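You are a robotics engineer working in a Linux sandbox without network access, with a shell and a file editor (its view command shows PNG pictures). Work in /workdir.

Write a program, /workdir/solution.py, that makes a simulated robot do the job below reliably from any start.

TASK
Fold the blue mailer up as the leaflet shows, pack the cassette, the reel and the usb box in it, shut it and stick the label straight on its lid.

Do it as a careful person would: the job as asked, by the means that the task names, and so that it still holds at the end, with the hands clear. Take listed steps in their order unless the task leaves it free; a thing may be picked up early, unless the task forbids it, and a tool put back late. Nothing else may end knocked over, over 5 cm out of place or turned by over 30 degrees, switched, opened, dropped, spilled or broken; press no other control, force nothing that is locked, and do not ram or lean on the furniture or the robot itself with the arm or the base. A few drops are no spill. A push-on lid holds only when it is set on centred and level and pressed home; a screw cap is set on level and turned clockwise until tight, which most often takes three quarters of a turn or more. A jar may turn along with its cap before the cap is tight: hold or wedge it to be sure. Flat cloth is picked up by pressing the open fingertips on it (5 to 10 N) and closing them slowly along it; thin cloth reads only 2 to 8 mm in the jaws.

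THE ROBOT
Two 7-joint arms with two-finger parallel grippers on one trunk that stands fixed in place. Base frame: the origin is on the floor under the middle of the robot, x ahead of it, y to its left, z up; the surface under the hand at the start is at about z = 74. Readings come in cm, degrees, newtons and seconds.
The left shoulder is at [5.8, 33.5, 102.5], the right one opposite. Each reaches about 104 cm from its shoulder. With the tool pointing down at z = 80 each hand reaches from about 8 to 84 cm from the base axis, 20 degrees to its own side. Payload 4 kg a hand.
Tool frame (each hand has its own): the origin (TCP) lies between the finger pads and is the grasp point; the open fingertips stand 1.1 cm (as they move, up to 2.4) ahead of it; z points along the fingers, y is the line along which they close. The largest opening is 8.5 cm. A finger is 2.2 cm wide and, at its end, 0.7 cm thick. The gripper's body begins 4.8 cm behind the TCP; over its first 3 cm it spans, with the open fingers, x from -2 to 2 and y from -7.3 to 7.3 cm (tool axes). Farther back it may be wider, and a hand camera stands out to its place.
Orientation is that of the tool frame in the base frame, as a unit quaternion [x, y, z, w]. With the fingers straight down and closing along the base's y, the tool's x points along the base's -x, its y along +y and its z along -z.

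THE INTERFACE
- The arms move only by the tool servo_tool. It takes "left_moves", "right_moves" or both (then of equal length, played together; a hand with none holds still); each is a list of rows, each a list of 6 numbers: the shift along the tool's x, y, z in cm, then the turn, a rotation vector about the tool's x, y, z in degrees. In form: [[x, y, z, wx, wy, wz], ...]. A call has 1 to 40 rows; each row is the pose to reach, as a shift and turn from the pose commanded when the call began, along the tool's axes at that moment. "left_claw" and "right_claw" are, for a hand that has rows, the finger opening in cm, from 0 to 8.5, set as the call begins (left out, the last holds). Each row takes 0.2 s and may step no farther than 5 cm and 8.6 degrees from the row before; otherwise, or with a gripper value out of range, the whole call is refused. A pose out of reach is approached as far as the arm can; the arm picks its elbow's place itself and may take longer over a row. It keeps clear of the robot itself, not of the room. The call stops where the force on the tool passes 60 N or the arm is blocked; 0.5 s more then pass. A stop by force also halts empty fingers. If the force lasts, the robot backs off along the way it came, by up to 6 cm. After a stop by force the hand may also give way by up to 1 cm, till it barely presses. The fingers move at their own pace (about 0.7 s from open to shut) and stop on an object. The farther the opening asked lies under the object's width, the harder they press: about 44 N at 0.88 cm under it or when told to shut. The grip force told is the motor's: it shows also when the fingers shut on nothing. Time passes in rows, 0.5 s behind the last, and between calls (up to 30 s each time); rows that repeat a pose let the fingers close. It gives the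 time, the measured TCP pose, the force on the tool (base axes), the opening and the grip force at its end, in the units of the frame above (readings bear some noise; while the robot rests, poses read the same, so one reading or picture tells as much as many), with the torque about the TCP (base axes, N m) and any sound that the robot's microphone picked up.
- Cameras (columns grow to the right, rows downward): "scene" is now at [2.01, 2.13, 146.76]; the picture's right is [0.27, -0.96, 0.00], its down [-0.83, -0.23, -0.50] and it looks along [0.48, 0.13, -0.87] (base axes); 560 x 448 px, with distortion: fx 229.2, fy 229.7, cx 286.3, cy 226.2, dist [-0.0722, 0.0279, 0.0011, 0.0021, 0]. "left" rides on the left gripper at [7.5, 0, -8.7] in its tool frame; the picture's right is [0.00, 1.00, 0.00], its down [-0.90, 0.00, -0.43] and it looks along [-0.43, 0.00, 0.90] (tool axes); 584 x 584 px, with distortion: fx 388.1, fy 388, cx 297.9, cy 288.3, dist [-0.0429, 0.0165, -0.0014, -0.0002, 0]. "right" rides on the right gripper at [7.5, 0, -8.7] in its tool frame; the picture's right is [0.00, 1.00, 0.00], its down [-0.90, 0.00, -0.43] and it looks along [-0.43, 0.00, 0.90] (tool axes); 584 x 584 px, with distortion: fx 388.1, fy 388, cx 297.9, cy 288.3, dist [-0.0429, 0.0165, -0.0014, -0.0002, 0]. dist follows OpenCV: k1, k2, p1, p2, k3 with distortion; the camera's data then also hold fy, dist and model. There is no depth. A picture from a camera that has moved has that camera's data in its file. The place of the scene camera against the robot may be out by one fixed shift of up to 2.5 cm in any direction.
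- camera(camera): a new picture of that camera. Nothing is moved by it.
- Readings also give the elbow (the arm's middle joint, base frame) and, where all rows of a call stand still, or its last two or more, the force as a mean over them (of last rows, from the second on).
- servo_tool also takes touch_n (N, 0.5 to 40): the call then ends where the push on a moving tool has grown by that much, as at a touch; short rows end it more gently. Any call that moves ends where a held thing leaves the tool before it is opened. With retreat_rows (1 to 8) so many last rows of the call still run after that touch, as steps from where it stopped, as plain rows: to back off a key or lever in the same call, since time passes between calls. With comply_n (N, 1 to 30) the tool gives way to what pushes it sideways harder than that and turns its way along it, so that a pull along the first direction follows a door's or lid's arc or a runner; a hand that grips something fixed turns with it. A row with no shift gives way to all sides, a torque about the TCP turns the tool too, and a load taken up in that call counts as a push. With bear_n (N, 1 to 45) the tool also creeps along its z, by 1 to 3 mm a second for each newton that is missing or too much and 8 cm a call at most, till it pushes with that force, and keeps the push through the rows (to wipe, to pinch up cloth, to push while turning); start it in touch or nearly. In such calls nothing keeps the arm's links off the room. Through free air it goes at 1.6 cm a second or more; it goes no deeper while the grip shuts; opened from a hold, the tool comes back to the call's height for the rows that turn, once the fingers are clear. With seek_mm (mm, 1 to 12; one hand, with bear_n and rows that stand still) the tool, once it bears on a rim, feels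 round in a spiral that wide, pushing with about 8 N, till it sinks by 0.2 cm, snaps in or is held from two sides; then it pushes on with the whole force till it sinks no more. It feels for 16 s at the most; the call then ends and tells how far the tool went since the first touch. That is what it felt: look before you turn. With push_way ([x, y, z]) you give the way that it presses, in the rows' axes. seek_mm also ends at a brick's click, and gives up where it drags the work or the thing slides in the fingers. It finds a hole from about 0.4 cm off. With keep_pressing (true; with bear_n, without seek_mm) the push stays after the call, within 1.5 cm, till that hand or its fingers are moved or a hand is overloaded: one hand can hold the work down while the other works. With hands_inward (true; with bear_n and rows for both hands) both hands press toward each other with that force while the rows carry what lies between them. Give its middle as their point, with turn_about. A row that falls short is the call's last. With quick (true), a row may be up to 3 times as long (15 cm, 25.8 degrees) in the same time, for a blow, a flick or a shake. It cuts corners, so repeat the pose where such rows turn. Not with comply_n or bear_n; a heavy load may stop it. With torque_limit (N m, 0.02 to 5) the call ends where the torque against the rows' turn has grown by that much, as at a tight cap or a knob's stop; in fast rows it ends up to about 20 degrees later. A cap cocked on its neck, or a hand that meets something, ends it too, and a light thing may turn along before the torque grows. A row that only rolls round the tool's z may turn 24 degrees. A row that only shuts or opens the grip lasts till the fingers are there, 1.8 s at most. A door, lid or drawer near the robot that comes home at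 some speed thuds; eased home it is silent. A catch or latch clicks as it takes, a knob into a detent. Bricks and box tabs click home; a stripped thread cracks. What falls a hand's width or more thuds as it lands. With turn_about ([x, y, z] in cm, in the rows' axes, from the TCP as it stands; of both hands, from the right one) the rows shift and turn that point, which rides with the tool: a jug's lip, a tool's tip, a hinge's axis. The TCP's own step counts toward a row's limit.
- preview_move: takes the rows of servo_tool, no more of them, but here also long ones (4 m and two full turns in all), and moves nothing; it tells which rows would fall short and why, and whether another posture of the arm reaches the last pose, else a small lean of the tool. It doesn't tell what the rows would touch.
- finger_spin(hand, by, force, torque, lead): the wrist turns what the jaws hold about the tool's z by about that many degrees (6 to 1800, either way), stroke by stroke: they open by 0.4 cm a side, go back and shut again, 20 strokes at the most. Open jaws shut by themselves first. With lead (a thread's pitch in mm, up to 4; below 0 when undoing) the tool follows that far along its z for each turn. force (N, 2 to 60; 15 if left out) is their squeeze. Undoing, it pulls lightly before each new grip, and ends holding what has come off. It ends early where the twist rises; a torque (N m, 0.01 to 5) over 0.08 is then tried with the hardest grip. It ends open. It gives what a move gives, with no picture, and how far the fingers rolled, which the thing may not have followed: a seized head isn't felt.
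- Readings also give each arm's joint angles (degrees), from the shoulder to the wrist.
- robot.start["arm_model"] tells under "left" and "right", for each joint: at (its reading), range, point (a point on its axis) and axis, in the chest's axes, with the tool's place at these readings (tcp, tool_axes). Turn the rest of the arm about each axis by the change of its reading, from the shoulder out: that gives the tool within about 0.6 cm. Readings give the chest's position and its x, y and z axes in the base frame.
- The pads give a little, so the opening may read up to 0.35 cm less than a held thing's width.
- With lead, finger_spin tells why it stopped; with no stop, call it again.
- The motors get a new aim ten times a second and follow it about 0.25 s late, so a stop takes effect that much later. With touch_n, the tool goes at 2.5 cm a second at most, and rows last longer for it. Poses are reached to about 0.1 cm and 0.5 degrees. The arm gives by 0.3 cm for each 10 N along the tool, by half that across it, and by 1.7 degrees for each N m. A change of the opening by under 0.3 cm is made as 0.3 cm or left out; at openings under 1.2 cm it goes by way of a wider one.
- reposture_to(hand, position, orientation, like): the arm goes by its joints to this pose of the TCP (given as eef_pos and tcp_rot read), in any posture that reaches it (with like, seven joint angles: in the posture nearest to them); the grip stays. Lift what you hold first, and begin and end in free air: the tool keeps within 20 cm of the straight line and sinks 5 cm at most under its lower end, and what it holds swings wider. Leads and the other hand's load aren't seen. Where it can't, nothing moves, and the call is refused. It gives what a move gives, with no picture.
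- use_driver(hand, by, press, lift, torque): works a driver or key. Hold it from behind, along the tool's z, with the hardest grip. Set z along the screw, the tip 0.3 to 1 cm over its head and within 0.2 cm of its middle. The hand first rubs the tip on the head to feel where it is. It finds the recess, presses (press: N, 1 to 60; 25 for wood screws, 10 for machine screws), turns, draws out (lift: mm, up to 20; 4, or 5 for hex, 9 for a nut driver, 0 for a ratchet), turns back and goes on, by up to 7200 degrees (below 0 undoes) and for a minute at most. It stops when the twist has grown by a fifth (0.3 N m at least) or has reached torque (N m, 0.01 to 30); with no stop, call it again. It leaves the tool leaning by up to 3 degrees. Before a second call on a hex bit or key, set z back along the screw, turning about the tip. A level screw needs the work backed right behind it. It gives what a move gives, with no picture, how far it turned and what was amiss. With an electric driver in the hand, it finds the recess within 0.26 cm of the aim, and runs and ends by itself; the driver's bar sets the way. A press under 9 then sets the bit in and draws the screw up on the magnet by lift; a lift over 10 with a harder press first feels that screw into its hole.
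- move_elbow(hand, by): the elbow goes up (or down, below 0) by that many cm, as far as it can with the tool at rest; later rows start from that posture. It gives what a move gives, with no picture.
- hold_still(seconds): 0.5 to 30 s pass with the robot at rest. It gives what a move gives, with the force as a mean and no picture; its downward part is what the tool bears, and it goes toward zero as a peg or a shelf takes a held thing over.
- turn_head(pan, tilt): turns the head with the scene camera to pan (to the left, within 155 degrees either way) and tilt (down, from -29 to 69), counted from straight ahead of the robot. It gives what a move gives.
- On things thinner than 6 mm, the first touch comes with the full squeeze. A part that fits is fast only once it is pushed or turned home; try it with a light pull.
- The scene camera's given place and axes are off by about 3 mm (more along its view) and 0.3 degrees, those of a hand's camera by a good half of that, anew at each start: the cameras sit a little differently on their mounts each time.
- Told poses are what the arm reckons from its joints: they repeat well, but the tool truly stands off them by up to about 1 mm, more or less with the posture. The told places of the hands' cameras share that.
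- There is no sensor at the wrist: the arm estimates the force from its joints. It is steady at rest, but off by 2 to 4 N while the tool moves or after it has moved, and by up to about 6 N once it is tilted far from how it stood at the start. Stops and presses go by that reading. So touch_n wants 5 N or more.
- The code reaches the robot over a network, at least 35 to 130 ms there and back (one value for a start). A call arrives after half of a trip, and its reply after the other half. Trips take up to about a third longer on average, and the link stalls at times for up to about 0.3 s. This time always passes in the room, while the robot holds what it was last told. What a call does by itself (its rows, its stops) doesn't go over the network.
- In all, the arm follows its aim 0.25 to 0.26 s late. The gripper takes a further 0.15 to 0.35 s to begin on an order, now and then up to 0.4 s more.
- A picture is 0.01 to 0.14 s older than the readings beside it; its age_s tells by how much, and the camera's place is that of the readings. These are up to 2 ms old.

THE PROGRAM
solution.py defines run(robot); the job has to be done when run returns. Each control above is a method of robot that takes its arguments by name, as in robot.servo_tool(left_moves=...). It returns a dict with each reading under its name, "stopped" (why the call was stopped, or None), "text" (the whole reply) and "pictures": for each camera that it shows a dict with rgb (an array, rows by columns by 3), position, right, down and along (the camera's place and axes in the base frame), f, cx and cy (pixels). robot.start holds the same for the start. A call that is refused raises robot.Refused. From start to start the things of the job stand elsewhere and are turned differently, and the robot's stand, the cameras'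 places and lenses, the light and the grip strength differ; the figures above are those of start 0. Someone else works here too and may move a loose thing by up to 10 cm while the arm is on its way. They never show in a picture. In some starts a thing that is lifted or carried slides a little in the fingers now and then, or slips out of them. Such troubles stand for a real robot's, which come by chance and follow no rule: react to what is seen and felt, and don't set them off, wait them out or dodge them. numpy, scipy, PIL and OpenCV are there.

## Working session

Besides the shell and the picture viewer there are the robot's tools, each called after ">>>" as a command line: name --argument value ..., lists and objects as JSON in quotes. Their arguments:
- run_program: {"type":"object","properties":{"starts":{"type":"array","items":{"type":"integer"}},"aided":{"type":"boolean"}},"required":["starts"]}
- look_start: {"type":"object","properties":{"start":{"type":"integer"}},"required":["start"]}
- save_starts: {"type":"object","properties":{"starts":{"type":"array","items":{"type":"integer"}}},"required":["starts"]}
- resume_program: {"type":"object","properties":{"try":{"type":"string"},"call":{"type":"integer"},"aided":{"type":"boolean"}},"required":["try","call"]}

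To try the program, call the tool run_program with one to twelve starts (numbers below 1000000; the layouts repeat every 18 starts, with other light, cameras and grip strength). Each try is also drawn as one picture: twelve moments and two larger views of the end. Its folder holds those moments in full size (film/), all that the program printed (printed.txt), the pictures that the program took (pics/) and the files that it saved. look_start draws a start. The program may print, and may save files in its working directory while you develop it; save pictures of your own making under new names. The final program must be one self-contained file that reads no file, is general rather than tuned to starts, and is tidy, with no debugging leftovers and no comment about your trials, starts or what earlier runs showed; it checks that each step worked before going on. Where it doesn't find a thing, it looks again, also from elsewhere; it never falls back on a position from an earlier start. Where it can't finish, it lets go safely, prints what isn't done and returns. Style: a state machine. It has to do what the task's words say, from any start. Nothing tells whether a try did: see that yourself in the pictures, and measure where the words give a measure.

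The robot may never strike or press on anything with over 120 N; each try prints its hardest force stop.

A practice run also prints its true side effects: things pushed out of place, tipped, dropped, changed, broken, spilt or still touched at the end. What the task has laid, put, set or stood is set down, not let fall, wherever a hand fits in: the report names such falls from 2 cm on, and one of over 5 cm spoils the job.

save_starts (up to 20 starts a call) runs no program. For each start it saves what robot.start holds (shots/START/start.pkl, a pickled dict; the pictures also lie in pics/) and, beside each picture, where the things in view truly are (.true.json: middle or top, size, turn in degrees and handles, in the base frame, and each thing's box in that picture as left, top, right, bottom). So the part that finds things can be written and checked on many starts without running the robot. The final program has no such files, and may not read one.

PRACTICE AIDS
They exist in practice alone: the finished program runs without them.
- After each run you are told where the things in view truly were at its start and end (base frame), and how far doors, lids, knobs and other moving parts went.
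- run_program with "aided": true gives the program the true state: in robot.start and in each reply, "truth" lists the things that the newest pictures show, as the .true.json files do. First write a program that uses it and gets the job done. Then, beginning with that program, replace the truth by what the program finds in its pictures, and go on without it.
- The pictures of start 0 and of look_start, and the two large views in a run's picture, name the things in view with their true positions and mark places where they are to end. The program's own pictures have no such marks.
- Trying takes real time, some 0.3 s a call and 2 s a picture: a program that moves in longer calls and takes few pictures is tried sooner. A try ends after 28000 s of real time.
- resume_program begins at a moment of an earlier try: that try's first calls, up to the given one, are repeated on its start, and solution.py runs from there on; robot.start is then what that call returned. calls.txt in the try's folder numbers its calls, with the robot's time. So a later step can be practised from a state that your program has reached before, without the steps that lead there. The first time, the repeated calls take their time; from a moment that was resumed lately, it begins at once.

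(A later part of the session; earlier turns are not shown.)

```bash
cd /workdir; ls; ls src dev runs | head -120; wc -l src/*.py
```

```text
__pycache__
dev
pics
runs
shots
solution.py
src
start0
dev:
cal.pkl
e1.py
e2.py
e3.py
e4.py
e5.py
e6.py
e7.py
ear1.py
geo.py
kin.py
layouts.pkl
lib0.py
libx.py
llib.py
ortho.py
plan1.py
sheet.py
topview.py
v1.py
v2.py
v3.py
v4.py
v5.py
vlib.py

runs:
002_start8
003_start6
004_start9
005_start9
006_start9
007_start9
008_start9
009_start9
010_start9
011_start6
012_start9
013_start9
014_start9
015_start9
016_start27
016_start45
016_start9
017_start9
018_start9
019_start9
020_start6
021_start6
022_start6
023_start6
024_start6
025_start6
026_start6
027_start6
028_start6
029_start6
030_start6
031_start6
032_start6
033_start6
034_start6
035_start6
036_start6
037_start6
038_start6
039_start6
040_start6
041_start6
042_start6
043_start6
044_start6
045_start18
045_start19
045_start20
045_start21
045_start22
045_start23
045_start24
045_start25
045_start26
045_start27
045_start28
045_start29
046_start6
047_start30
047_start32
047_start37
047_start40
047_start42
047_start45

src:
a_base.py
b_hands.py
c_mailer.py
d_sight.py
dev.sh
e_table.py
f_plan.py
fake.py
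fake2.py
g_body.py
h_job.py
mk.sh
old
p1.py
sub.py
x_dev.py
x_hook.py
x_opt.py
   130 src/a_base.py
   125 src/b_hands.py
    91 src/c_mailer.py
   208 src/d_sight.py
   143 src/e_table.py
   151 src/f_plan.py
   111 src/fake.py
    66 src/fake2.py
   191 src/g_body.py
   515 src/h_job.py
    13 src/p1.py
     7 src/sub.py
    45 src/x_dev.py
   102 src/x_hook.py
     1 src/x_opt.py
  1899 total
```

```bash
cd /workdir/src; cat a_base.py b_hands.py c_mailer.py
```

```text
import math
import re
from collections import Counter

import numpy as np
import cv2
from scipy.spatial.transform import Rotation as Rot

TABLE = 74.0
SIDE = {'left': -1, 'right': 1}
CAM_AT = np.array([7.5, 0, -8.7])
CAM_AXES = np.array([[0, 1, 0], [-0.9023, 0, -0.4311], [-0.4311, 0, 0.9023]]).T
UP = np.array([0, 0, 1.0])
JOINT_STIFFNESS = np.array([115e3] * 4 + [60e3] * 3)
TOOL_GIVE = np.diag([0.015, 0.015, 0.03])


class Failed(Exception):
    """A step that did not work."""


def vec(*v):
    return np.array(v, float)


def unit(v):
    v = np.asarray(v, float)
    return v / np.linalg.norm(v)


def wrap(a, about=0.0, period=360.0):
    return (a - about + period / 2) % period - period / 2 + about


def turn(axis, deg):
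    return cv2.Rodrigues(np.asarray(axis, float) * math.radians(deg))[0]


def heading(deg):
    return vec(math.cos(math.radians(deg)), math.sin(math.radians(deg)), 0)


def tool(lean_x, lean_y, camera):
    """Tool axes: the wrist leans toward +x and +y by these degrees, the camera stands at that heading."""
    return turn((-lean_y, lean_x, 0), 1) @ turn(UP, camera) @ np.diag([1.0, -1, -1])


def facing(way, camera):
    """Tool axes with the fingers along this way and the camera on that side."""
    z = unit(way)
    x = unit(camera - (camera @ z) * z)
    return np.array([x, np.cross(z, x), z]).T


def untool(R, hand):
    """The arguments of tool() for these axes, with the heading in the range that this wrist can turn through."""
    up = -R[:, 2]
    size = math.hypot(up[0], up[1])
    lean = up[:2] / max(size, 1e-9) * math.degrees(math.atan2(size, up[2]))
    x = turn((-lean[1], lean[0], 0), -1) @ R[:, 0]
    return vec(*lean, wrap(math.degrees(math.atan2(x[1], x[0])), 60 * SIDE[hand]))


def tip_length(opening):
    """How far the fingertips stand ahead of the TCP."""
    return math.sqrt(5.715 ** 2 - (opening / 2 - 0.53) ** 2) - 3.3


def corner(R, way, opening=0.0):
    """The point of the fingertips, in tool axes, that lies farthest along a direction."""
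    d = np.clip(8 * R.T @ way, -1, 1)
    return vec(1.1 * d[0], (opening / 2 + 0.7) * d[1], tip_length(opening))


def ramp(x, xs, ys):
    return float(np.interp(x, xs, ys))


def other(hand):
    return 'left' if hand == 'right' else 'right'


def gripper_balls(pose, opening):
    """Balls (x, y, z, radius) that cover a gripper with its camera, some 0.6 cm too large."""
    w = opening / 2
    finger = (w + 0.4, 1.4, 1.4), (w + 0.5, -0.3, 1.6), (w + 1.3, -2.4, 2.2), (w / 2 + 2.8, -4.6, 2.6), (3.8 + 0.28 * w, -7.4, 3)
    shape = np.array([(0, s * y, z, r) for s in (-1, 1) for y, z, r in finger] + [(0, 0, z, 4.8) for z in range(-9, -30, -4)]
                     + [(8.3, 0, -9.7, 2.8), (5, 2, -15, 4), (5, -2, -15, 4)])
    return np.c_[shape[:, :3] @ pose[1].T + pose[0], shape[:, 3]]


def arm_span(hand, pose):
    """From the wrist's centre to the shoulder, with the tool at this pose."""
    return vec(5.8, -33.5 * SIDE[hand], 102.5) - pose[0] + 31 * pose[1][:, 2]


def twist(hand, span, camera):
    """How far the camera's heading lies from the way that the arm points, toward the end of the wrist's range at 180."""
    return SIDE[hand] * (camera - np.degrees(np.arctan2(-span[1], -span[0])))


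def in_reach(hand, pose):
    """The pose, leaning about its fingertips by as little as the arm needs to get there."""
    p, R = pose
    tip = p + 2 * R[:, 2]
    for _ in range(80):
        span = arm_span(hand, (p, R))
        size = np.linalg.norm(span)
        if 25.5 < size < 72.2:
            break
        R = turn(unit(np.cross(span, R[:, 2])), math.copysign(0.3, size - 50)) @ R
        p = tip - 2 * R[:, 2]
    return p, R


def viewing(hand, target, distance, lean, camera):
    """A pose in reach in which the hand's camera has the target in the part of its picture that the fingers leave free."""
    lean, camera = vec(*lean), wrap(camera, 60 * SIDE[hand])
    for _ in range(80):
        R = tool(*lean, camera)
        p = target - R @ (CAM_AT + distance * vec(-0.26, 0, 0.966))
        span = arm_span(hand, (p, R))
        size = np.linalg.norm(span)
        if not 30 < size < 69:
            lean += unit(span[:2]) * np.sign(size - 50)
        elif twist(hand, span, camera) > 165:
            camera -= 2 * SIDE[hand]
        else:
            break
    return p, R


class Hands:
    """Moves the arms along poses (position, axes) given in the base frame."""

    def __init__(self, robot):
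        self.robot = robot
        self.last = dict(robot.start)
        self.aim = {h: self.pose(h) for h in SIDE}
        self.carrying, self.heard = False, ''

    def pose(self, hand):
        return vec(*self.last[hand + '_eef_pos']), Rot.from_quat(self.last[hand + '_tcp_rot']).as_matrix()

    def force(self, hand):
        return vec(*self.last[hand + '_wrist_force'])

    def opening(self, hand):
        return self.last[hand + '_gripper_width']

    def lag(self, hand):
        return self.pose(hand)[0] - self.aim[hand][0]

    def softness(self, hand):
        """The matrix that takes a force on the fingertips to how far they give."""
        model = self.robot.start['arm_model'][hand]
        R, t, points, axes = np.eye(3), np.zeros(3), [], []
        for now, then, point, axis in zip(self.last[hand + '_joint angles'], model['at'], model['point'], model['axis']):
            points.append(R @ point + t)
            axes.append(R @ axis)
            E = turn(unit(axis), now - then)
            R, t = R @ E, t + R @ (point - E @ point)
        J = np.cross(axes, R @ model['tcp'] + t - np.array(points)).T
        axes = self.aim[hand][1]
        return J @ np.diag(1 / JOINT_STIFFNESS) @ J.T + axes @ TOOL_GIVE @ axes.T

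    def load(self, hand):
        """The force on the tool, told from how far it stands off its aim."""
        return np.linalg.solve(self.softness(hand), self.lag(hand))

    def pushing(self, hand, pose, force):
        """The aim that makes the tool, stopped at this pose, push with this force."""
        return pose[0] + self.softness(hand) @ force, pose[1]

    def rows(self, hand, poses, step):
        """Steps through the poses, turning by lean and heading so that the wrist keeps within its range."""
        out = [self.aim[hand]]
        for p1, R1 in poses:
            (p0, R0), n = out[-1], 1
            a0, a1 = untool(R0, hand), untool(R1, hand)
            while True:
                leg = out[-1:] + [in_reach(hand, (p0 + (p1 - p0) * k / n, tool(*(a0 + (a1 - a0) * k / n)))) for k in range(1, n + 1)]
                worst = max(max(np.linalg.norm(q - p) / min(step, 4.8), np.linalg.norm(cv2.Rodrigues(R.T @ S)[0]) / 0.14) for (p, R), (q, S) in zip(leg, leg[1:]))
                if worst < 1.001 and n >= abs(a1[2] - a0[2]) / 8 or n > 150:
                    break
                n = max(n + 1, math.ceil(n * min(worst, 3) - 0.01))
            out += leg[1:]
        return out[1:]

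    def move(self, paths, claws=None, step=4.0, rest=0, **how):
        """Runs each hand through its poses; returns why it stopped early, or None."""
        rows = {h: self.rows(h, poses, step) for h, poses in paths.items()}
        n = max(map(len, rows.values())) + rest
        rows = {h: r + r[-1:] * (n - len(r)) for h, r in rows.items()}
        claws = {h + '_claw': float(w) for h, w in (claws or {}).items() if w is not None}
        while n:
            size = min(n, 40)
            for h, r in rows.items():
                for k in range(1, size):
                    if np.trace(self.aim[h][1].T @ r[k][1]) < -0.8:
                        size = k
                        break
            args = {}
            for h, r in rows.items():
                p0, R0 = self.aim[h]
                args[h + '_moves'] = [[*map(float, R0.T @ (p - p0)), *map(float, Rot.from_matrix(R0.T @ R).as_rotvec(degrees=True))]
                                      for p, R in r[:size]]
            self.last.update(self.robot.servo_tool(**args, **claws, **how))
            self.heard += ' '.join(re.findall('heard.*', self.last['text']))
            why = self.last['stopped'] or ('out of reach' if 'out of reach' in self.last['text'] else None)
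            slid = why and re.search(r'row (\d+).*held thing left', why)
            if slid and not self.carrying:
                size, why = int(slid[1]) - 1, None
            for h in rows:
                self.aim[h] = self.pose(h) if why or slid else rows[h][size - 1]
                rows[h] = rows[h][size:]
            if why:
                return why
            n, claws = n - size, {}
        return None

    def go(self, hand, *poses, claw=None, **how):
        why = self.move({hand: poses}, {hand: claw}, **how)
        if why:
            raise Failed(f'the {hand} hand was stopped: {why}')

    def both(self, left, right, claws=(None, None), **how):
        why = self.move({'left': left, 'right': right}, dict(zip(SIDE, claws)), **how)
        if why:
            raise Failed(f'the hands were stopped: {why}')

    def raised(self, hand, height):
        """The present aim, moved straight up to at least this height over the table."""
        p, R = self.aim[hand]
        return vec(p[0], p[1], max(p[2], TABLE + height)), R

    def reposture(self, hand, pose, joints):
        """Takes the arm to a pose, by its joints if they stand far from these."""
        if abs(vec(*self.last[hand + '_joint angles']) - joints).max() > 60:
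            self.last.update(self.robot.reposture_to(hand=hand, position=pose[0].tolist(), orientation=Rot.from_matrix(pose[1]).as_quat().tolist(), like=joints))
            self.aim[hand] = self.pose(hand)
        self.go(hand, pose)

    def wait(self, seconds):
        self.last.update(self.robot.hold_still(seconds=seconds))

    def balls(self, hand):
        """Balls (x, y, z, radius) that cover the gripper and the arm."""
        p, R = self.pose(hand)
        arm = np.linspace(p - 31 * R[:, 2], vec(*self.last[hand + '_elbow']), 9)
        return np.vstack([gripper_balls((p, R), self.opening(hand)), np.c_[arm, np.full(9, 7.0)]])

    def picture(self, camera):
        self.last.update(self.robot.camera(camera=camera))
        return self.last['pictures'][camera]


CARD = 0.3


def mailer_panels():
    """The blank as name: (parent, point on the crease, its axis, outline). X runs along the box, Y toward the lid."""
    def strip(x, y0, y1):
        return [(-x, y0), (x, y0), (x, y1), (-x, y1)]
    tuck = [(7.8, 23.06), (7.8, 26.6), (7.5, 27.75), (6.65, 28.6), (5.5, 28.9)]
    panels = {'base': (None, (0, 5.65), (-1, 0), strip(9.32, -5.65, 5.65)),
              'front': ('base', (0, -5.65), (-1, 0), strip(9.1, -12.12, -5.65)),
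              'back': ('base', (0, 5.65), (1, 0), strip(9.1, 5.65, 12.14)),
              'lid': ('back', (0, 12.14), (1, 0), strip(8.18, 12.14, 23.06)),
              'tuck': ('lid', (0, 23.06), (1, 0), tuck + [(-x, y) for x, y in tuck[::-1]])}
    ear = [(9.0, 6.0), (14.2, 6.0), (14.2, 10.35), (11.7, 11.75), (9.0, 11.9)]
    sides = {'outer': ('base', [(9.32, -5.8), (15.83, -5.8), (15.83, 5.8), (9.32, 5.8)]),
             'top': ('outer', [(15.83, -5.35), (16.5, -5.35), (16.5, 5.35), (15.83, 5.35)]),
             'inner': ('top', [(16.5, -5.33), (22.7, -5.05), (22.7, 5.05), (16.5, 5.33)]),
             'back ear': ('back', ear),
             'front ear': ('front', [(x, -y) for x, y in ear]),
             'wing': ('lid', [(8.18, 12.3), (9.6, 12.7), (11.0, 13.65), (12.4, 15.1), (13.75, 17.05), (13.75, 20.4), (8.18, 22.35)])}
    for hand, s in SIDE.items():
        for name, (parent, outline) in sides.items():
            panels[f'{hand} {name}'] = (f'{hand} {parent}' if parent in sides else parent, (s * outline[0][0], 0), (0, -s),
                                        [(s * x, y) for x, y in outline])
    return {name: (parent, vec(*at, CARD / 2), vec(*axis, 0), np.array(outline, float))
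            for name, (parent, at, axis, outline) in panels.items()}


PANELS = mailer_panels()


class Mailer:
    """Where the mailer lies and how far each crease is folded."""

    def __init__(self, x, y, yaw, folds=None):
        self.x, self.y, self.yaw = x, y, yaw
        self.folds = {name: 0.0 for name in PANELS}
        self.folds.update(folds or {})
        self.known = None

    def folded(self, folds):
        return Mailer(self.x, self.y, self.yaw, {**self.folds, **folds})

    def frames(self):
        """For each panel, the axes and origin that take a point of the flat blank to where the panel now has it."""
        if self.known is None:
            done = {None: (turn(UP, self.yaw), vec(self.x, self.y, TABLE))}
            for name, (parent, at, axis, _) in PANELS.items():
                (R0, t0), R = done[parent], turn(axis, self.folds[name])
                done[name] = R0 @ R, t0 + R0 @ (at - R @ at)
            self.known = tuple(map(np.array, zip(*list(done.values())[1:])))
        return self.known

    def frame(self, panel='base'):
        return tuple(part[list(PANELS).index(panel)] for part in self.frames())

    def point(self, x, y, z=0.0, panel='base'):
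        R, t = self.frame(panel)
        return R @ vec(x, y, z) + t

    def tool(self, lean_x, lean_y, camera=-90):
        return turn(UP, self.yaw) @ tool(lean_x, lean_y, camera)

    def tip_at(self, x, y, z, R, opening=0.0):
        """The pose with the lowest point of the fingertips at this place of the mailer's frame."""
        return self.point(x, y, z) - R @ corner(R, -UP, opening), R

    def way(self, x, y, z=0.0):
        return turn(UP, self.yaw) @ vec(x, y, z)

    def face_push(self, panel, x, y, R, gap=0.0, tip=None):
        """The pose in which the fingertips touch the panel's outer face at this point of the blank."""
        if tip is None:
            tip = corner(R, self.frame(panel)[0][:, 2])
        return self.point(x, y, -gap, panel) - R @ tip, R

    def edge_push(self, panel, x, y, along, R, overlap, gap=0.0, opening=0.0):
        """The pose in which the panel's edge lies on the side of the shut fingers, this far up from their tips.

        Where the tips would then pass through the panel, they touch its face instead."""
        P = self.frame(panel)[0]
        edge, inward, z = self.point(x, y, 0, panel), P[:, 2], R[:, 2]
        outward = P @ vec(along[1], -along[0], 0)
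        toward = unit(np.cross(P @ vec(*along, 0), z))
        toward *= np.sign(toward @ (inward - outward))
        depth = z @ inward
        if depth > 0:
            z, toward = unit(z - depth * inward), inward
        return edge + overlap * z - gap * toward - R @ corner(R, toward, opening), R
```

```bash
cd /workdir/src; cat d_sight.py e_table.py
```

```text
class View:
    """One picture, with its camera and the balls that stand for the arms at that moment."""

    def __init__(self, camera, picture, balls, trims):
        self.camera, self.balls, self.trims = camera, balls, trims
        self.rgb = cv2.GaussianBlur(picture['rgb'].astype(np.float32), (0, 0), 0.6)
        red, blue = self.rgb[..., 0], self.rgb[..., 2]
        self.blue = np.clip(((blue - red) / (blue + red + 25) - 0.15) / 0.2, 0, 1)
        self.told = vec(*picture['position'])
        self.axes = np.array([picture['right'], picture['down'], picture['along']], float).T
        self.focal = vec(picture['f'], picture.get('fy', picture['f']))
        self.middle = vec(picture['cx'], picture['cy'])
        self.dist = picture.get('dist', [0] * 5)

    @property
    def eye(self):
        return self.told + self.axes @ self.trims[self.camera][:3]

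    def rays(self, points):
        d = (points - self.eye) @ (self.axes @ turn(self.trims[self.camera][3:6], 1))
        return np.clip(d[..., :2] / np.maximum(d[..., 2:], 0.1), -2, 2)

    def pixels(self, points):
        x, y = np.moveaxis(self.rays(points), -1, 0)
        k1, k2, p1, p2, k3 = self.dist
        r = x * x + y * y
        bent = np.stack([x * k + 2 * p1 * x * y + p2 * (r + 2 * x * x), y * k + p1 * (r + 2 * y * y) + 2 * p2 * x * y], -1)
        return bent * self.focal + self.middle

    def shows(self, points):
        """Which points lie in the picture with no part of the robot before them."""
        uv = self.pixels(points)
        inside = ((uv > 5) & (uv < vec(*self.blue.shape[::-1]) - 6)).all(-1)
        if self.camera != 'scene':
            inside &= self.rays(points)[..., 1] < 0.06
        d, c = points - self.eye, self.balls[:, :3] - self.eye
        length = np.linalg.norm(d, axis=-1, keepdims=True)
        along = d / length @ c.T
        nearest = np.clip(along, 0, length)
        return inside & ((c * c).sum(1) - 2 * along * nearest + nearest ** 2 > self.balls[:, 3] ** 2).all(-1)

    def plan(self, image, grid):
        """The image as it falls on these points."""
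        return sample(image, self.pixels(grid))


def sample(image, uv):
    flat = uv.reshape(-1, uv.shape[-2], 2).astype(np.float32)
    parts = [cv2.remap(image, flat[k:k + 30000], None, cv2.INTER_LINEAR) for k in range(0, len(flat), 30000)]
    return np.concatenate(parts).reshape(uv.shape[:-1] + image.shape[2:])


def along_outline(outline, spacing):
    """Evenly spread points of a convex outline and the outward normals there."""
    points, normals = [], []
    for a, b in zip(outline, np.roll(outline, -1, 0)):
        n = max(1, round(np.linalg.norm(b - a) / spacing))
        normal = unit((b[1] - a[1], a[0] - b[0]))
        points += [a + (b - a) * (k + 0.5) / n for k in range(n)]
        normals += [normal * np.sign(normal @ (a - outline.mean(0)))] * n
    return np.array(points), np.array(normals)


def depth_in(outline, points):
    """How far points lie inside a convex outline (below 0: outside)."""
    at, normals = along_outline(outline, 1e3)
    return ((at * normals).sum(1) - points[..., :2] @ normals.T).min(-1)


def mailer_edges():
    """Points along all the panels' borders: panel, place, outward normal, and the crease they lie on ('' for none)."""
    rows = []
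    for k, (name, (_, _, _, outline)) in enumerate(PANELS.items()):
        for p, n in zip(*along_outline(outline, 0.8)):
            crease = ''
            for part, (parent, _, _, shape) in PANELS.items():
                if (parent == name or part == PANELS[name][0]) and depth_in(shape, p + 0.15 * n) > 0:
                    crease = part if parent == name else name
            rows.append((k, (*p, 0), (*n, 0), crease))
    return tuple(map(np.array, zip(*rows)))


EDGE_PANEL, EDGE_AT, EDGE_OUT, EDGE_CREASE = mailer_edges()


def covered(frames, eye, points, slack):
    """Whether a panel lies on the way from the eye to each point, at least this far before it."""
    hit = np.zeros(len(points), bool)
    length = np.linalg.norm(points - eye, axis=1)
    for (R, t), (_, _, _, outline) in zip(zip(*frames), PANELS.values()):
        a, d = (eye - t) @ R, (points - eye) @ R
        k = (CARD / 2 - a[2]) / np.where(abs(d[:, 2]) < 1e-6, 1e-6, d[:, 2])
        hit |= (k > 0) & ((1 - k) * length > slack) & (depth_in(outline, a + k[:, None] * d) > -0.12)
    return hit


class Contour:
    """The edges of the mailer that a view should show."""

    def __init__(self, mailer, view):
        self.view = view
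        frames = mailer.frames()
        R = frames[0][EDGE_PANEL]
        turned = lambda v: np.einsum('nij,nj->ni', R, v)
        middle = turned(EDGE_AT + (0, 0, CARD / 2)) + frames[1][EDGE_PANEL]
        sight = middle - view.eye
        reach = np.linalg.norm(sight, axis=1)
        tangent = turned(np.cross(UP, EDGE_OUT))
        across = np.cross(tangent, sight / reach[:, None])
        size = np.linalg.norm(across, axis=1)
        across *= (np.sign((across * turned(EDGE_OUT)).sum(1)) / np.maximum(size, 1e-6))[:, None]
        face = CARD / 2 * (1 + np.sign((across * R[:, :, 2]).sum(1)))
        points = middle + (face - CARD / 2)[:, None] * R[:, :, 2]
        bent = np.array([not c or abs(mailer.folds[c]) > 35 for c in EDGE_CREASE])
        rim = ~covered(frames, view.eye, points + 0.45 * across, -1e3)
        keep = (size > 0.25) & (bent | rim) & view.shows(points) & ~covered(frames, view.eye, points + 0.15 * across, 0.7)
        self.panel, self.local = EDGE_PANEL[keep], (EDGE_AT + face[:, None] * UP)[keep]
        self.points, self.across, self.rim, self.size = points[keep], across[keep], rim[keep], size[keep]
        self.uv = view.pixels(self.points)
        step = (view.pixels(self.points + 0.1 * self.across) - self.uv) * 10
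        line = view.pixels(self.points + 0.1 * tangent[keep]) - self.uv
        normal = line[:, ::-1] * (1, -1) / np.linalg.norm(line, axis=1, keepdims=True)
        scale = (step * normal).sum(1)
        self.normal, self.scale = normal * np.sign(scale)[:, None], abs(scale)

    def shifts(self, mailer):
        """How far, in cm across the line of sight, each edge point would move with the mailer standing so."""
        R, t = mailer.frames()
        uv = self.view.pixels(np.einsum('nij,nj->ni', R[self.panel], self.local) + t[self.panel])
        return ((uv - self.uv) * self.normal).sum(1) / self.scale + self.view.trims[self.view.camera][6]

    def measure(self, reach):
        """Where the picture has each edge, in cm outward, and how much that counts."""
        pitch = 0.12 if self.view.camera == 'scene' else 0.05
        n, side = round(reach / pitch), 5
        s = np.arange(-n - side, n + side + 1) * pitch
        uv = self.uv[:, None] + s[:, None] * (self.normal * self.scale[:, None])[:, None]
        rgb, blue = sample(self.view.rgb, uv), sample(self.view.blue, uv)
        at = lambda a, k: a[:, side + k:a.shape[1] - side + k]
        slope = np.linalg.norm(rgb[:, 3:] - rgb[:, :-3], axis=2)
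        before, here, after = (slope[:, side - 2 + k:side - 1 + k + 2 * n] + slope[:, side - 1 + k:side + k + 2 * n] for k in (-1, 0, 1))
        contrast = np.linalg.norm(at(rgb, 3) - at(rgb, -3), axis=2) / (np.maximum(at(rgb, 3), at(rgb, -3)).max(2) + 30)
        inner = np.maximum(at(blue, -side), at(blue, -3))
        worth = np.where(self.rim[:, None], 1 - at(blue, side), 0.4) * inner * np.clip(contrast / 0.3, 0, 1) ** 2
        worth *= (here >= before) & (here > after)
        places = s[side:-side] + pitch * np.clip((after - before) / (4 * here - 2 * before - 2 * after + 1e-6), -0.5, 0.5)
        best = (worth * np.exp(-0.5 * (places / (0.6 * reach)) ** 2)).argmax(1)
        rows = np.arange(len(best))
        return places[rows, best], worth[rows, best] * self.size


def fit_mailer(views, mailer, loose, spread=(1.0, 1.0, 3.0), calibrate=False):
    """Fits the mailer's place and the folds named in loose (name: spread) to the edges in the views.

    With calibrate, the cameras' trims are fitted too. Returns the mailer and the share of its outline that was found."""
    trims = views[0].trims
    cameras = sorted({v.camera for v in views}) if calibrate else []
    first = np.concatenate([(mailer.x, mailer.y, mailer.yaw), [mailer.folds[n] for n in loose], np.zeros(7 * len(cameras))])
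    sigma = np.concatenate([spread, list(loose.values()), *[TRIM_SPREAD[c] for c in cameras]])
    x = np.concatenate([first[:3 + len(loose)], *[trims[c] for c in cameras]])

    def state(x):
        trims.update(zip(cameras, x[3 + len(loose):].reshape(-1, 7)))
        return Mailer(*x[:3], {**mailer.folds, **dict(zip(loose, x[3:]))})
    for reach in (1.6, 1.2, 0.8, 0.6, 0.45, 0.35):
        contours = [Contour(state(x), v) for v in views]
        found, worth = map(np.concatenate, zip(*[c.measure(reach) for c in contours]))
        rim = np.concatenate([c.rim for c in contours])
        noise = np.concatenate([np.full(len(c.rim), 0.5 if c.view.camera == 'scene' else 0.3) for c in contours])
        shifts = lambda m: np.concatenate([c.shifts(m) for c in contours])
        now = shifts(state(x))
        J = np.array([(shifts(state(x + 0.01 * e)) - now) / 0.01 for e in np.eye(len(x))]).T
        dx = np.zeros(len(x))
        for _ in range(5):
            miss = found - now - J @ dx
            w = worth * (rim | (reach < 1)) / noise ** 2 / (1 + (miss / (0.35 * reach)) ** 2)
            dx = np.linalg.solve(J.T * w @ J + np.diag(sigma ** -2.0), J.T @ (w * (found - now)) + (first - x) / sigma ** 2)
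        x = x + dx
    return state(x), float(np.mean(((worth > 0.15) & (abs(miss) < 0.25))[rim])) if rim.any() else 0.0


def search_mailer(view, mailer, xs, ys, yaws, margin):
    """The place among these at which the mailer's outline best parts blue from not blue."""
    best = -np.inf, mailer
    shifts = np.stack(np.meshgrid(xs - mailer.x, ys - mailer.y, [0.0], indexing='ij'), -1).reshape(-1, 1, 3)
    for yaw in yaws:
        c = Contour(Mailer(mailer.x, mailer.y, yaw, mailer.folds), view)
        some = np.flatnonzero(c.rim)[::2]
        if len(some) > 10:
            inner, outer = (view.plan(view.blue, c.points[some] + k * c.across[some] + shifts) for k in (-margin, margin))
            score = (inner - outer).mean(1)
            if score.max() > best[0]:
                dx, dy, _ = shifts[score.argmax(), 0]
                best = score.max(), Mailer(mailer.x + dx, mailer.y + dy, yaw, mailer.folds)
    return best[1]


def find_mailer(views, guess, changed):
    """The mailer as the views show it, from a guess in which the folds named in changed may be far off."""
    loose = {name: 12.0 if name in changed else 4.0 for name, fold in guess.folds.items() if fold or name in changed}
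    mailer, share = fit_mailer(views, guess, loose)
    return mailer


TRIM_SPREAD = {'scene': (1.5, 1.5, 1.5, 0.3, 0.3, 0.3, 0.1), **{h: (0.17, 0.17, 0.25, 0.17, 0.17, 0.17, 0.03) for h in SIDE}}


CELL = 0.5
GRID = np.stack(np.meshgrid(np.arange(12, 102, CELL), np.arange(-68, 60, CELL), [TABLE], indexing='ij'), -1)[:, :, 0]


def disc(radius):
    n = 2 * round(radius / CELL) + 1
    return cv2.getStructuringElement(cv2.MORPH_ELLIPSE, (n, n))


def morph(mask, how, radius):
    return cv2.morphologyEx(mask.astype(np.uint8), how, disc(radius)) > 0


def rectangle(length, width):
    return np.array([(-1, -1), (1, -1), (1, 1), (-1, 1)]) * (length / 2, width / 2)


ITEM_HEIGHT = 1.6
ITEMS = {'usb box': rectangle(8.0, 4.2), 'cassette': rectangle(7.4, 5.2),
         'reel': np.array([2.7 * heading(a)[:2] for a in range(0, 360, 20)])}
LABEL = rectangle(10.0, 9.1)
LABEL_HEIGHT = 7.5
FEEDER = rectangle(12.0, 14.2) + (0, 2.5)


def edge_map(view, patch, blur):
    """The edges that a view shows on a level patch: their doubled direction, with a length from 0 to 1."""
    soft = cv2.GaussianBlur(np.sqrt(view.plan(view.rgb, patch)), (0, 0), blur)
    gx, gy = (cv2.Sobel(soft, cv2.CV_32F, *d) * blur for d in ((1, 0), (0, 1)))
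    form = np.stack([(gx * gx - gy * gy).sum(2), 2 * (gx * gy).sum(2)], -1)
    size = np.linalg.norm(form, axis=2, keepdims=True) + 1e-6
    seen = cv2.resize(view.shows(patch[::8, ::8]).astype(np.float32), soft.shape[:2])[..., None]
    peak = cv2.dilate(size, np.ones((5, 5), np.uint8))[..., None]
    return form / (peak + 6) * (peak / (peak + 100)) ** 0.25 * seen


def fit_slab(views, outline, thickness, near, reach, yaws):
    """Where about this point of its top face a slab best lies on the views' edges: middle, turn and score."""
    at, out = (np.c_[a, np.zeros(len(a))] for a in along_outline(outline, 0.6))
    size = reach + 3 + np.linalg.norm(outline, axis=1).max()
    span = np.arange(-size, size, 0.1)
    patch = np.stack(np.meshgrid(span, span, [0.0]), -1)[:, :, 0] + near
    middle, yaw = np.zeros(3), 0
    for blur, half, step, turns in ((2.0, reach, 0.3, yaws), (1.0, 0.4, 0.1, range(-5, 6)), (1.0, 0.1, 0.033, np.arange(-1, 1.1, 0.25))):
        maps = [edge_map(view, patch, blur) for view in views]
        offsets = np.arange(-half, half + 1e-6, step)
        places = middle + np.stack(np.meshgrid(offsets, offsets, [0.0]), -1).reshape(-1, 3)
        best = []
        for a in yaw + np.asarray(turns, float):
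            R, score = turn(UP, a), 0
            nx, ny, _ = (normals := out @ R.T).T
            for view, edges in zip(views, maps):
                read = lambda points: sample(edges, ((places[:, None] + points)[..., :2] + size) / 0.1)
                along = lambda e: np.maximum(e[..., 0] * (nx * nx - ny * ny) + e[..., 1] * 2 * nx * ny, 0)
                top = at @ R.T
                back = (view.eye - near - middle - top) * thickness / (view.eye[2] - near[2] + thickness)
                rim = top + back * ((back * normals).sum(1, keepdims=True) > 0)
                score += (0.75 * along(read(rim)) + 0.25 * along(read(top)) - 0.5 * along(read(rim + (0.3 + 0.3 * blur) * normals))).mean(1)
            best.append((score.max() / len(views), a, score.argmax()))
        score, yaw, k = max(best)
        middle = places[k]
    return near + middle, yaw, float(score)


def footprint(mailer):
    """Which points of the table the flat blank covers."""
    R, t = mailer.frame()
    return np.any([depth_in(outline, (GRID - t) @ R) > -0.3 for *_, outline in PANELS.values()], 0)


def fit_item(views, name, near, reach):
    return fit_slab(views, ITEMS[name], ITEM_HEIGHT, near, reach, [0] if name == 'reel' else range(0, 180, 6))


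class Table:
    """The table's borders and the large things on it, found around the flat blank."""

    def __init__(self, view, mailer):
        blank = footprint(mailer)
        self.around = morph(blank, cv2.MORPH_DILATE, 5) & ~morph(blank, cv2.MORPH_DILATE, 1.5)
        bare, blue, dim = self.colours(view)
        x, y = GRID[..., 0], GRID[..., 1]
        top = morph(bare, cv2.MORPH_OPEN, 1) | blank
        self.near = x[np.argmax(top[:, abs(y[0] - mailer.y) < 30].mean(1) > 0.5), 0] + 1
        self.right = y[0, np.argmax(top[(x[:, 0] > self.near) & (x[:, 0] < self.near + 40)].mean(0) > 0.5)] + 0.3
        fence = blue & (dim > 0.3) & ~blank
        self.far = x[np.argmax(fence[:, (y[0] > self.right + 2) & (y[0] < self.right + 40)].mean(1) > 0.6), 0] - 0.3
        self.inside = (x > self.near + 1) & (x < self.far - 1.2) & (y > self.right + 0.5)
        taken = self.patches(~bare & ~(blank & blue))
        _, part, stats, _ = cv2.connectedComponentsWithStats(taken.astype(np.uint8))
        self.large = taken & ((stats[part, 4] * CELL ** 2 > 170) | (stats[part, 0] + stats[part, 2] == len(y[0])))
        self.label = self.label_place(view)
        if self.label:
            R, middle = turn(UP, self.label[1]), self.label[0]
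            feeder = depth_in(FEEDER, (GRID - middle) @ R) > 0
            self.large |= feeder | (taken & np.isin(part, part[feeder]) & (y > y[feeder].min()))

    def places(self):
        """Where the mailer is best worked on: flat, and once its right side is done."""
        left, x = GRID[self.large][:, 1].min(), min(max(47, self.near + 14.5), self.far - 29.6)
        y = ramp(x, (44, 47), (-3, -1))
        return Mailer(x, min(y, left - 28.5), -90), Mailer(max(min(47.5, x + 1), self.near + 9.5), min(y, left - 35), -90)

    def colours(self, view, level=GRID):
        """Where the view shows bare table, where blue, and how much dimmer than the table it is."""
        tone, blue = np.log(view.plan(view.rgb, level) + 8), view.plan(view.blue, level) > 0.7
        change = np.median(np.log(view.plan(view.rgb, GRID)[self.around] + 8), 0) - tone
        paler, dim = change @ (-1, 1, 0), change[..., 1]
        gap = np.percentile(paler[(paler > 0.04) & (dim < 0.5) & ~blue], 25)
        return (paler < 0.6 * gap) & (dim < 0.9) & ~blue, blue, dim

    def patches(self, mask):
        return morph(morph(morph(mask & self.inside, cv2.MORPH_OPEN, 0.5), cv2.MORPH_CLOSE, 1), cv2.MORPH_OPEN, 1)

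    def label_place(self, view):
        """The middle and turn of the label, a patch of white with the feeder's dark top behind it, or None."""
        level = GRID + LABEL_HEIGHT * UP
        bare, blue, dim = self.colours(view, level)
        paper, dark = (~bare & ~blue & (dim < 0.35)).astype(np.float32), (dim > 0.7).astype(np.float32)
        score = cv2.blur(paper, (15, 15)) * cv2.dilate(cv2.blur(dark, (13, 5), anchor=(6, 0)), np.ones((15, 9), np.uint8), anchor=(4, 0))
        score -= cv2.blur(paper, (41, 41))
        score[~self.inside | (GRID[..., 0] > self.far - 20)] = 0
        fits = []
        for _ in range(3):
            near = level.reshape(-1, 3)[score.argmax()]
            fits.append(fit_slab([view], LABEL, 0, near, 4, range(-134, -45, 4)))
            score[np.linalg.norm(level - near, axis=2) < 7] = 0
        middle, yaw, score = max(fits, key=lambda fit: fit[2])
        return (middle, yaw) if score > 0.3 else None

    def spots(self, view, mailer):
        """The places where small things lie, the plainest first."""
        bare, blue, _ = self.colours(view)
        small = self.patches(~bare & ~blue) & ~morph(self.large, cv2.MORPH_DILATE, 2)
        if mailer.folds['back'] > 45:
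            small[small] = ~covered(mailer.frames(), view.eye, GRID[small], -1e3)
        mass, spots = cv2.GaussianBlur(small.astype(np.float32), (0, 0), 1.8 / CELL), []
        while mass.max() > 0.33 and len(spots) < 7:
            spots.append(GRID.reshape(-1, 3)[mass.argmax()])
            mass[np.linalg.norm(GRID - spots[-1], axis=2) < 5.5] = 0
        return spots
```

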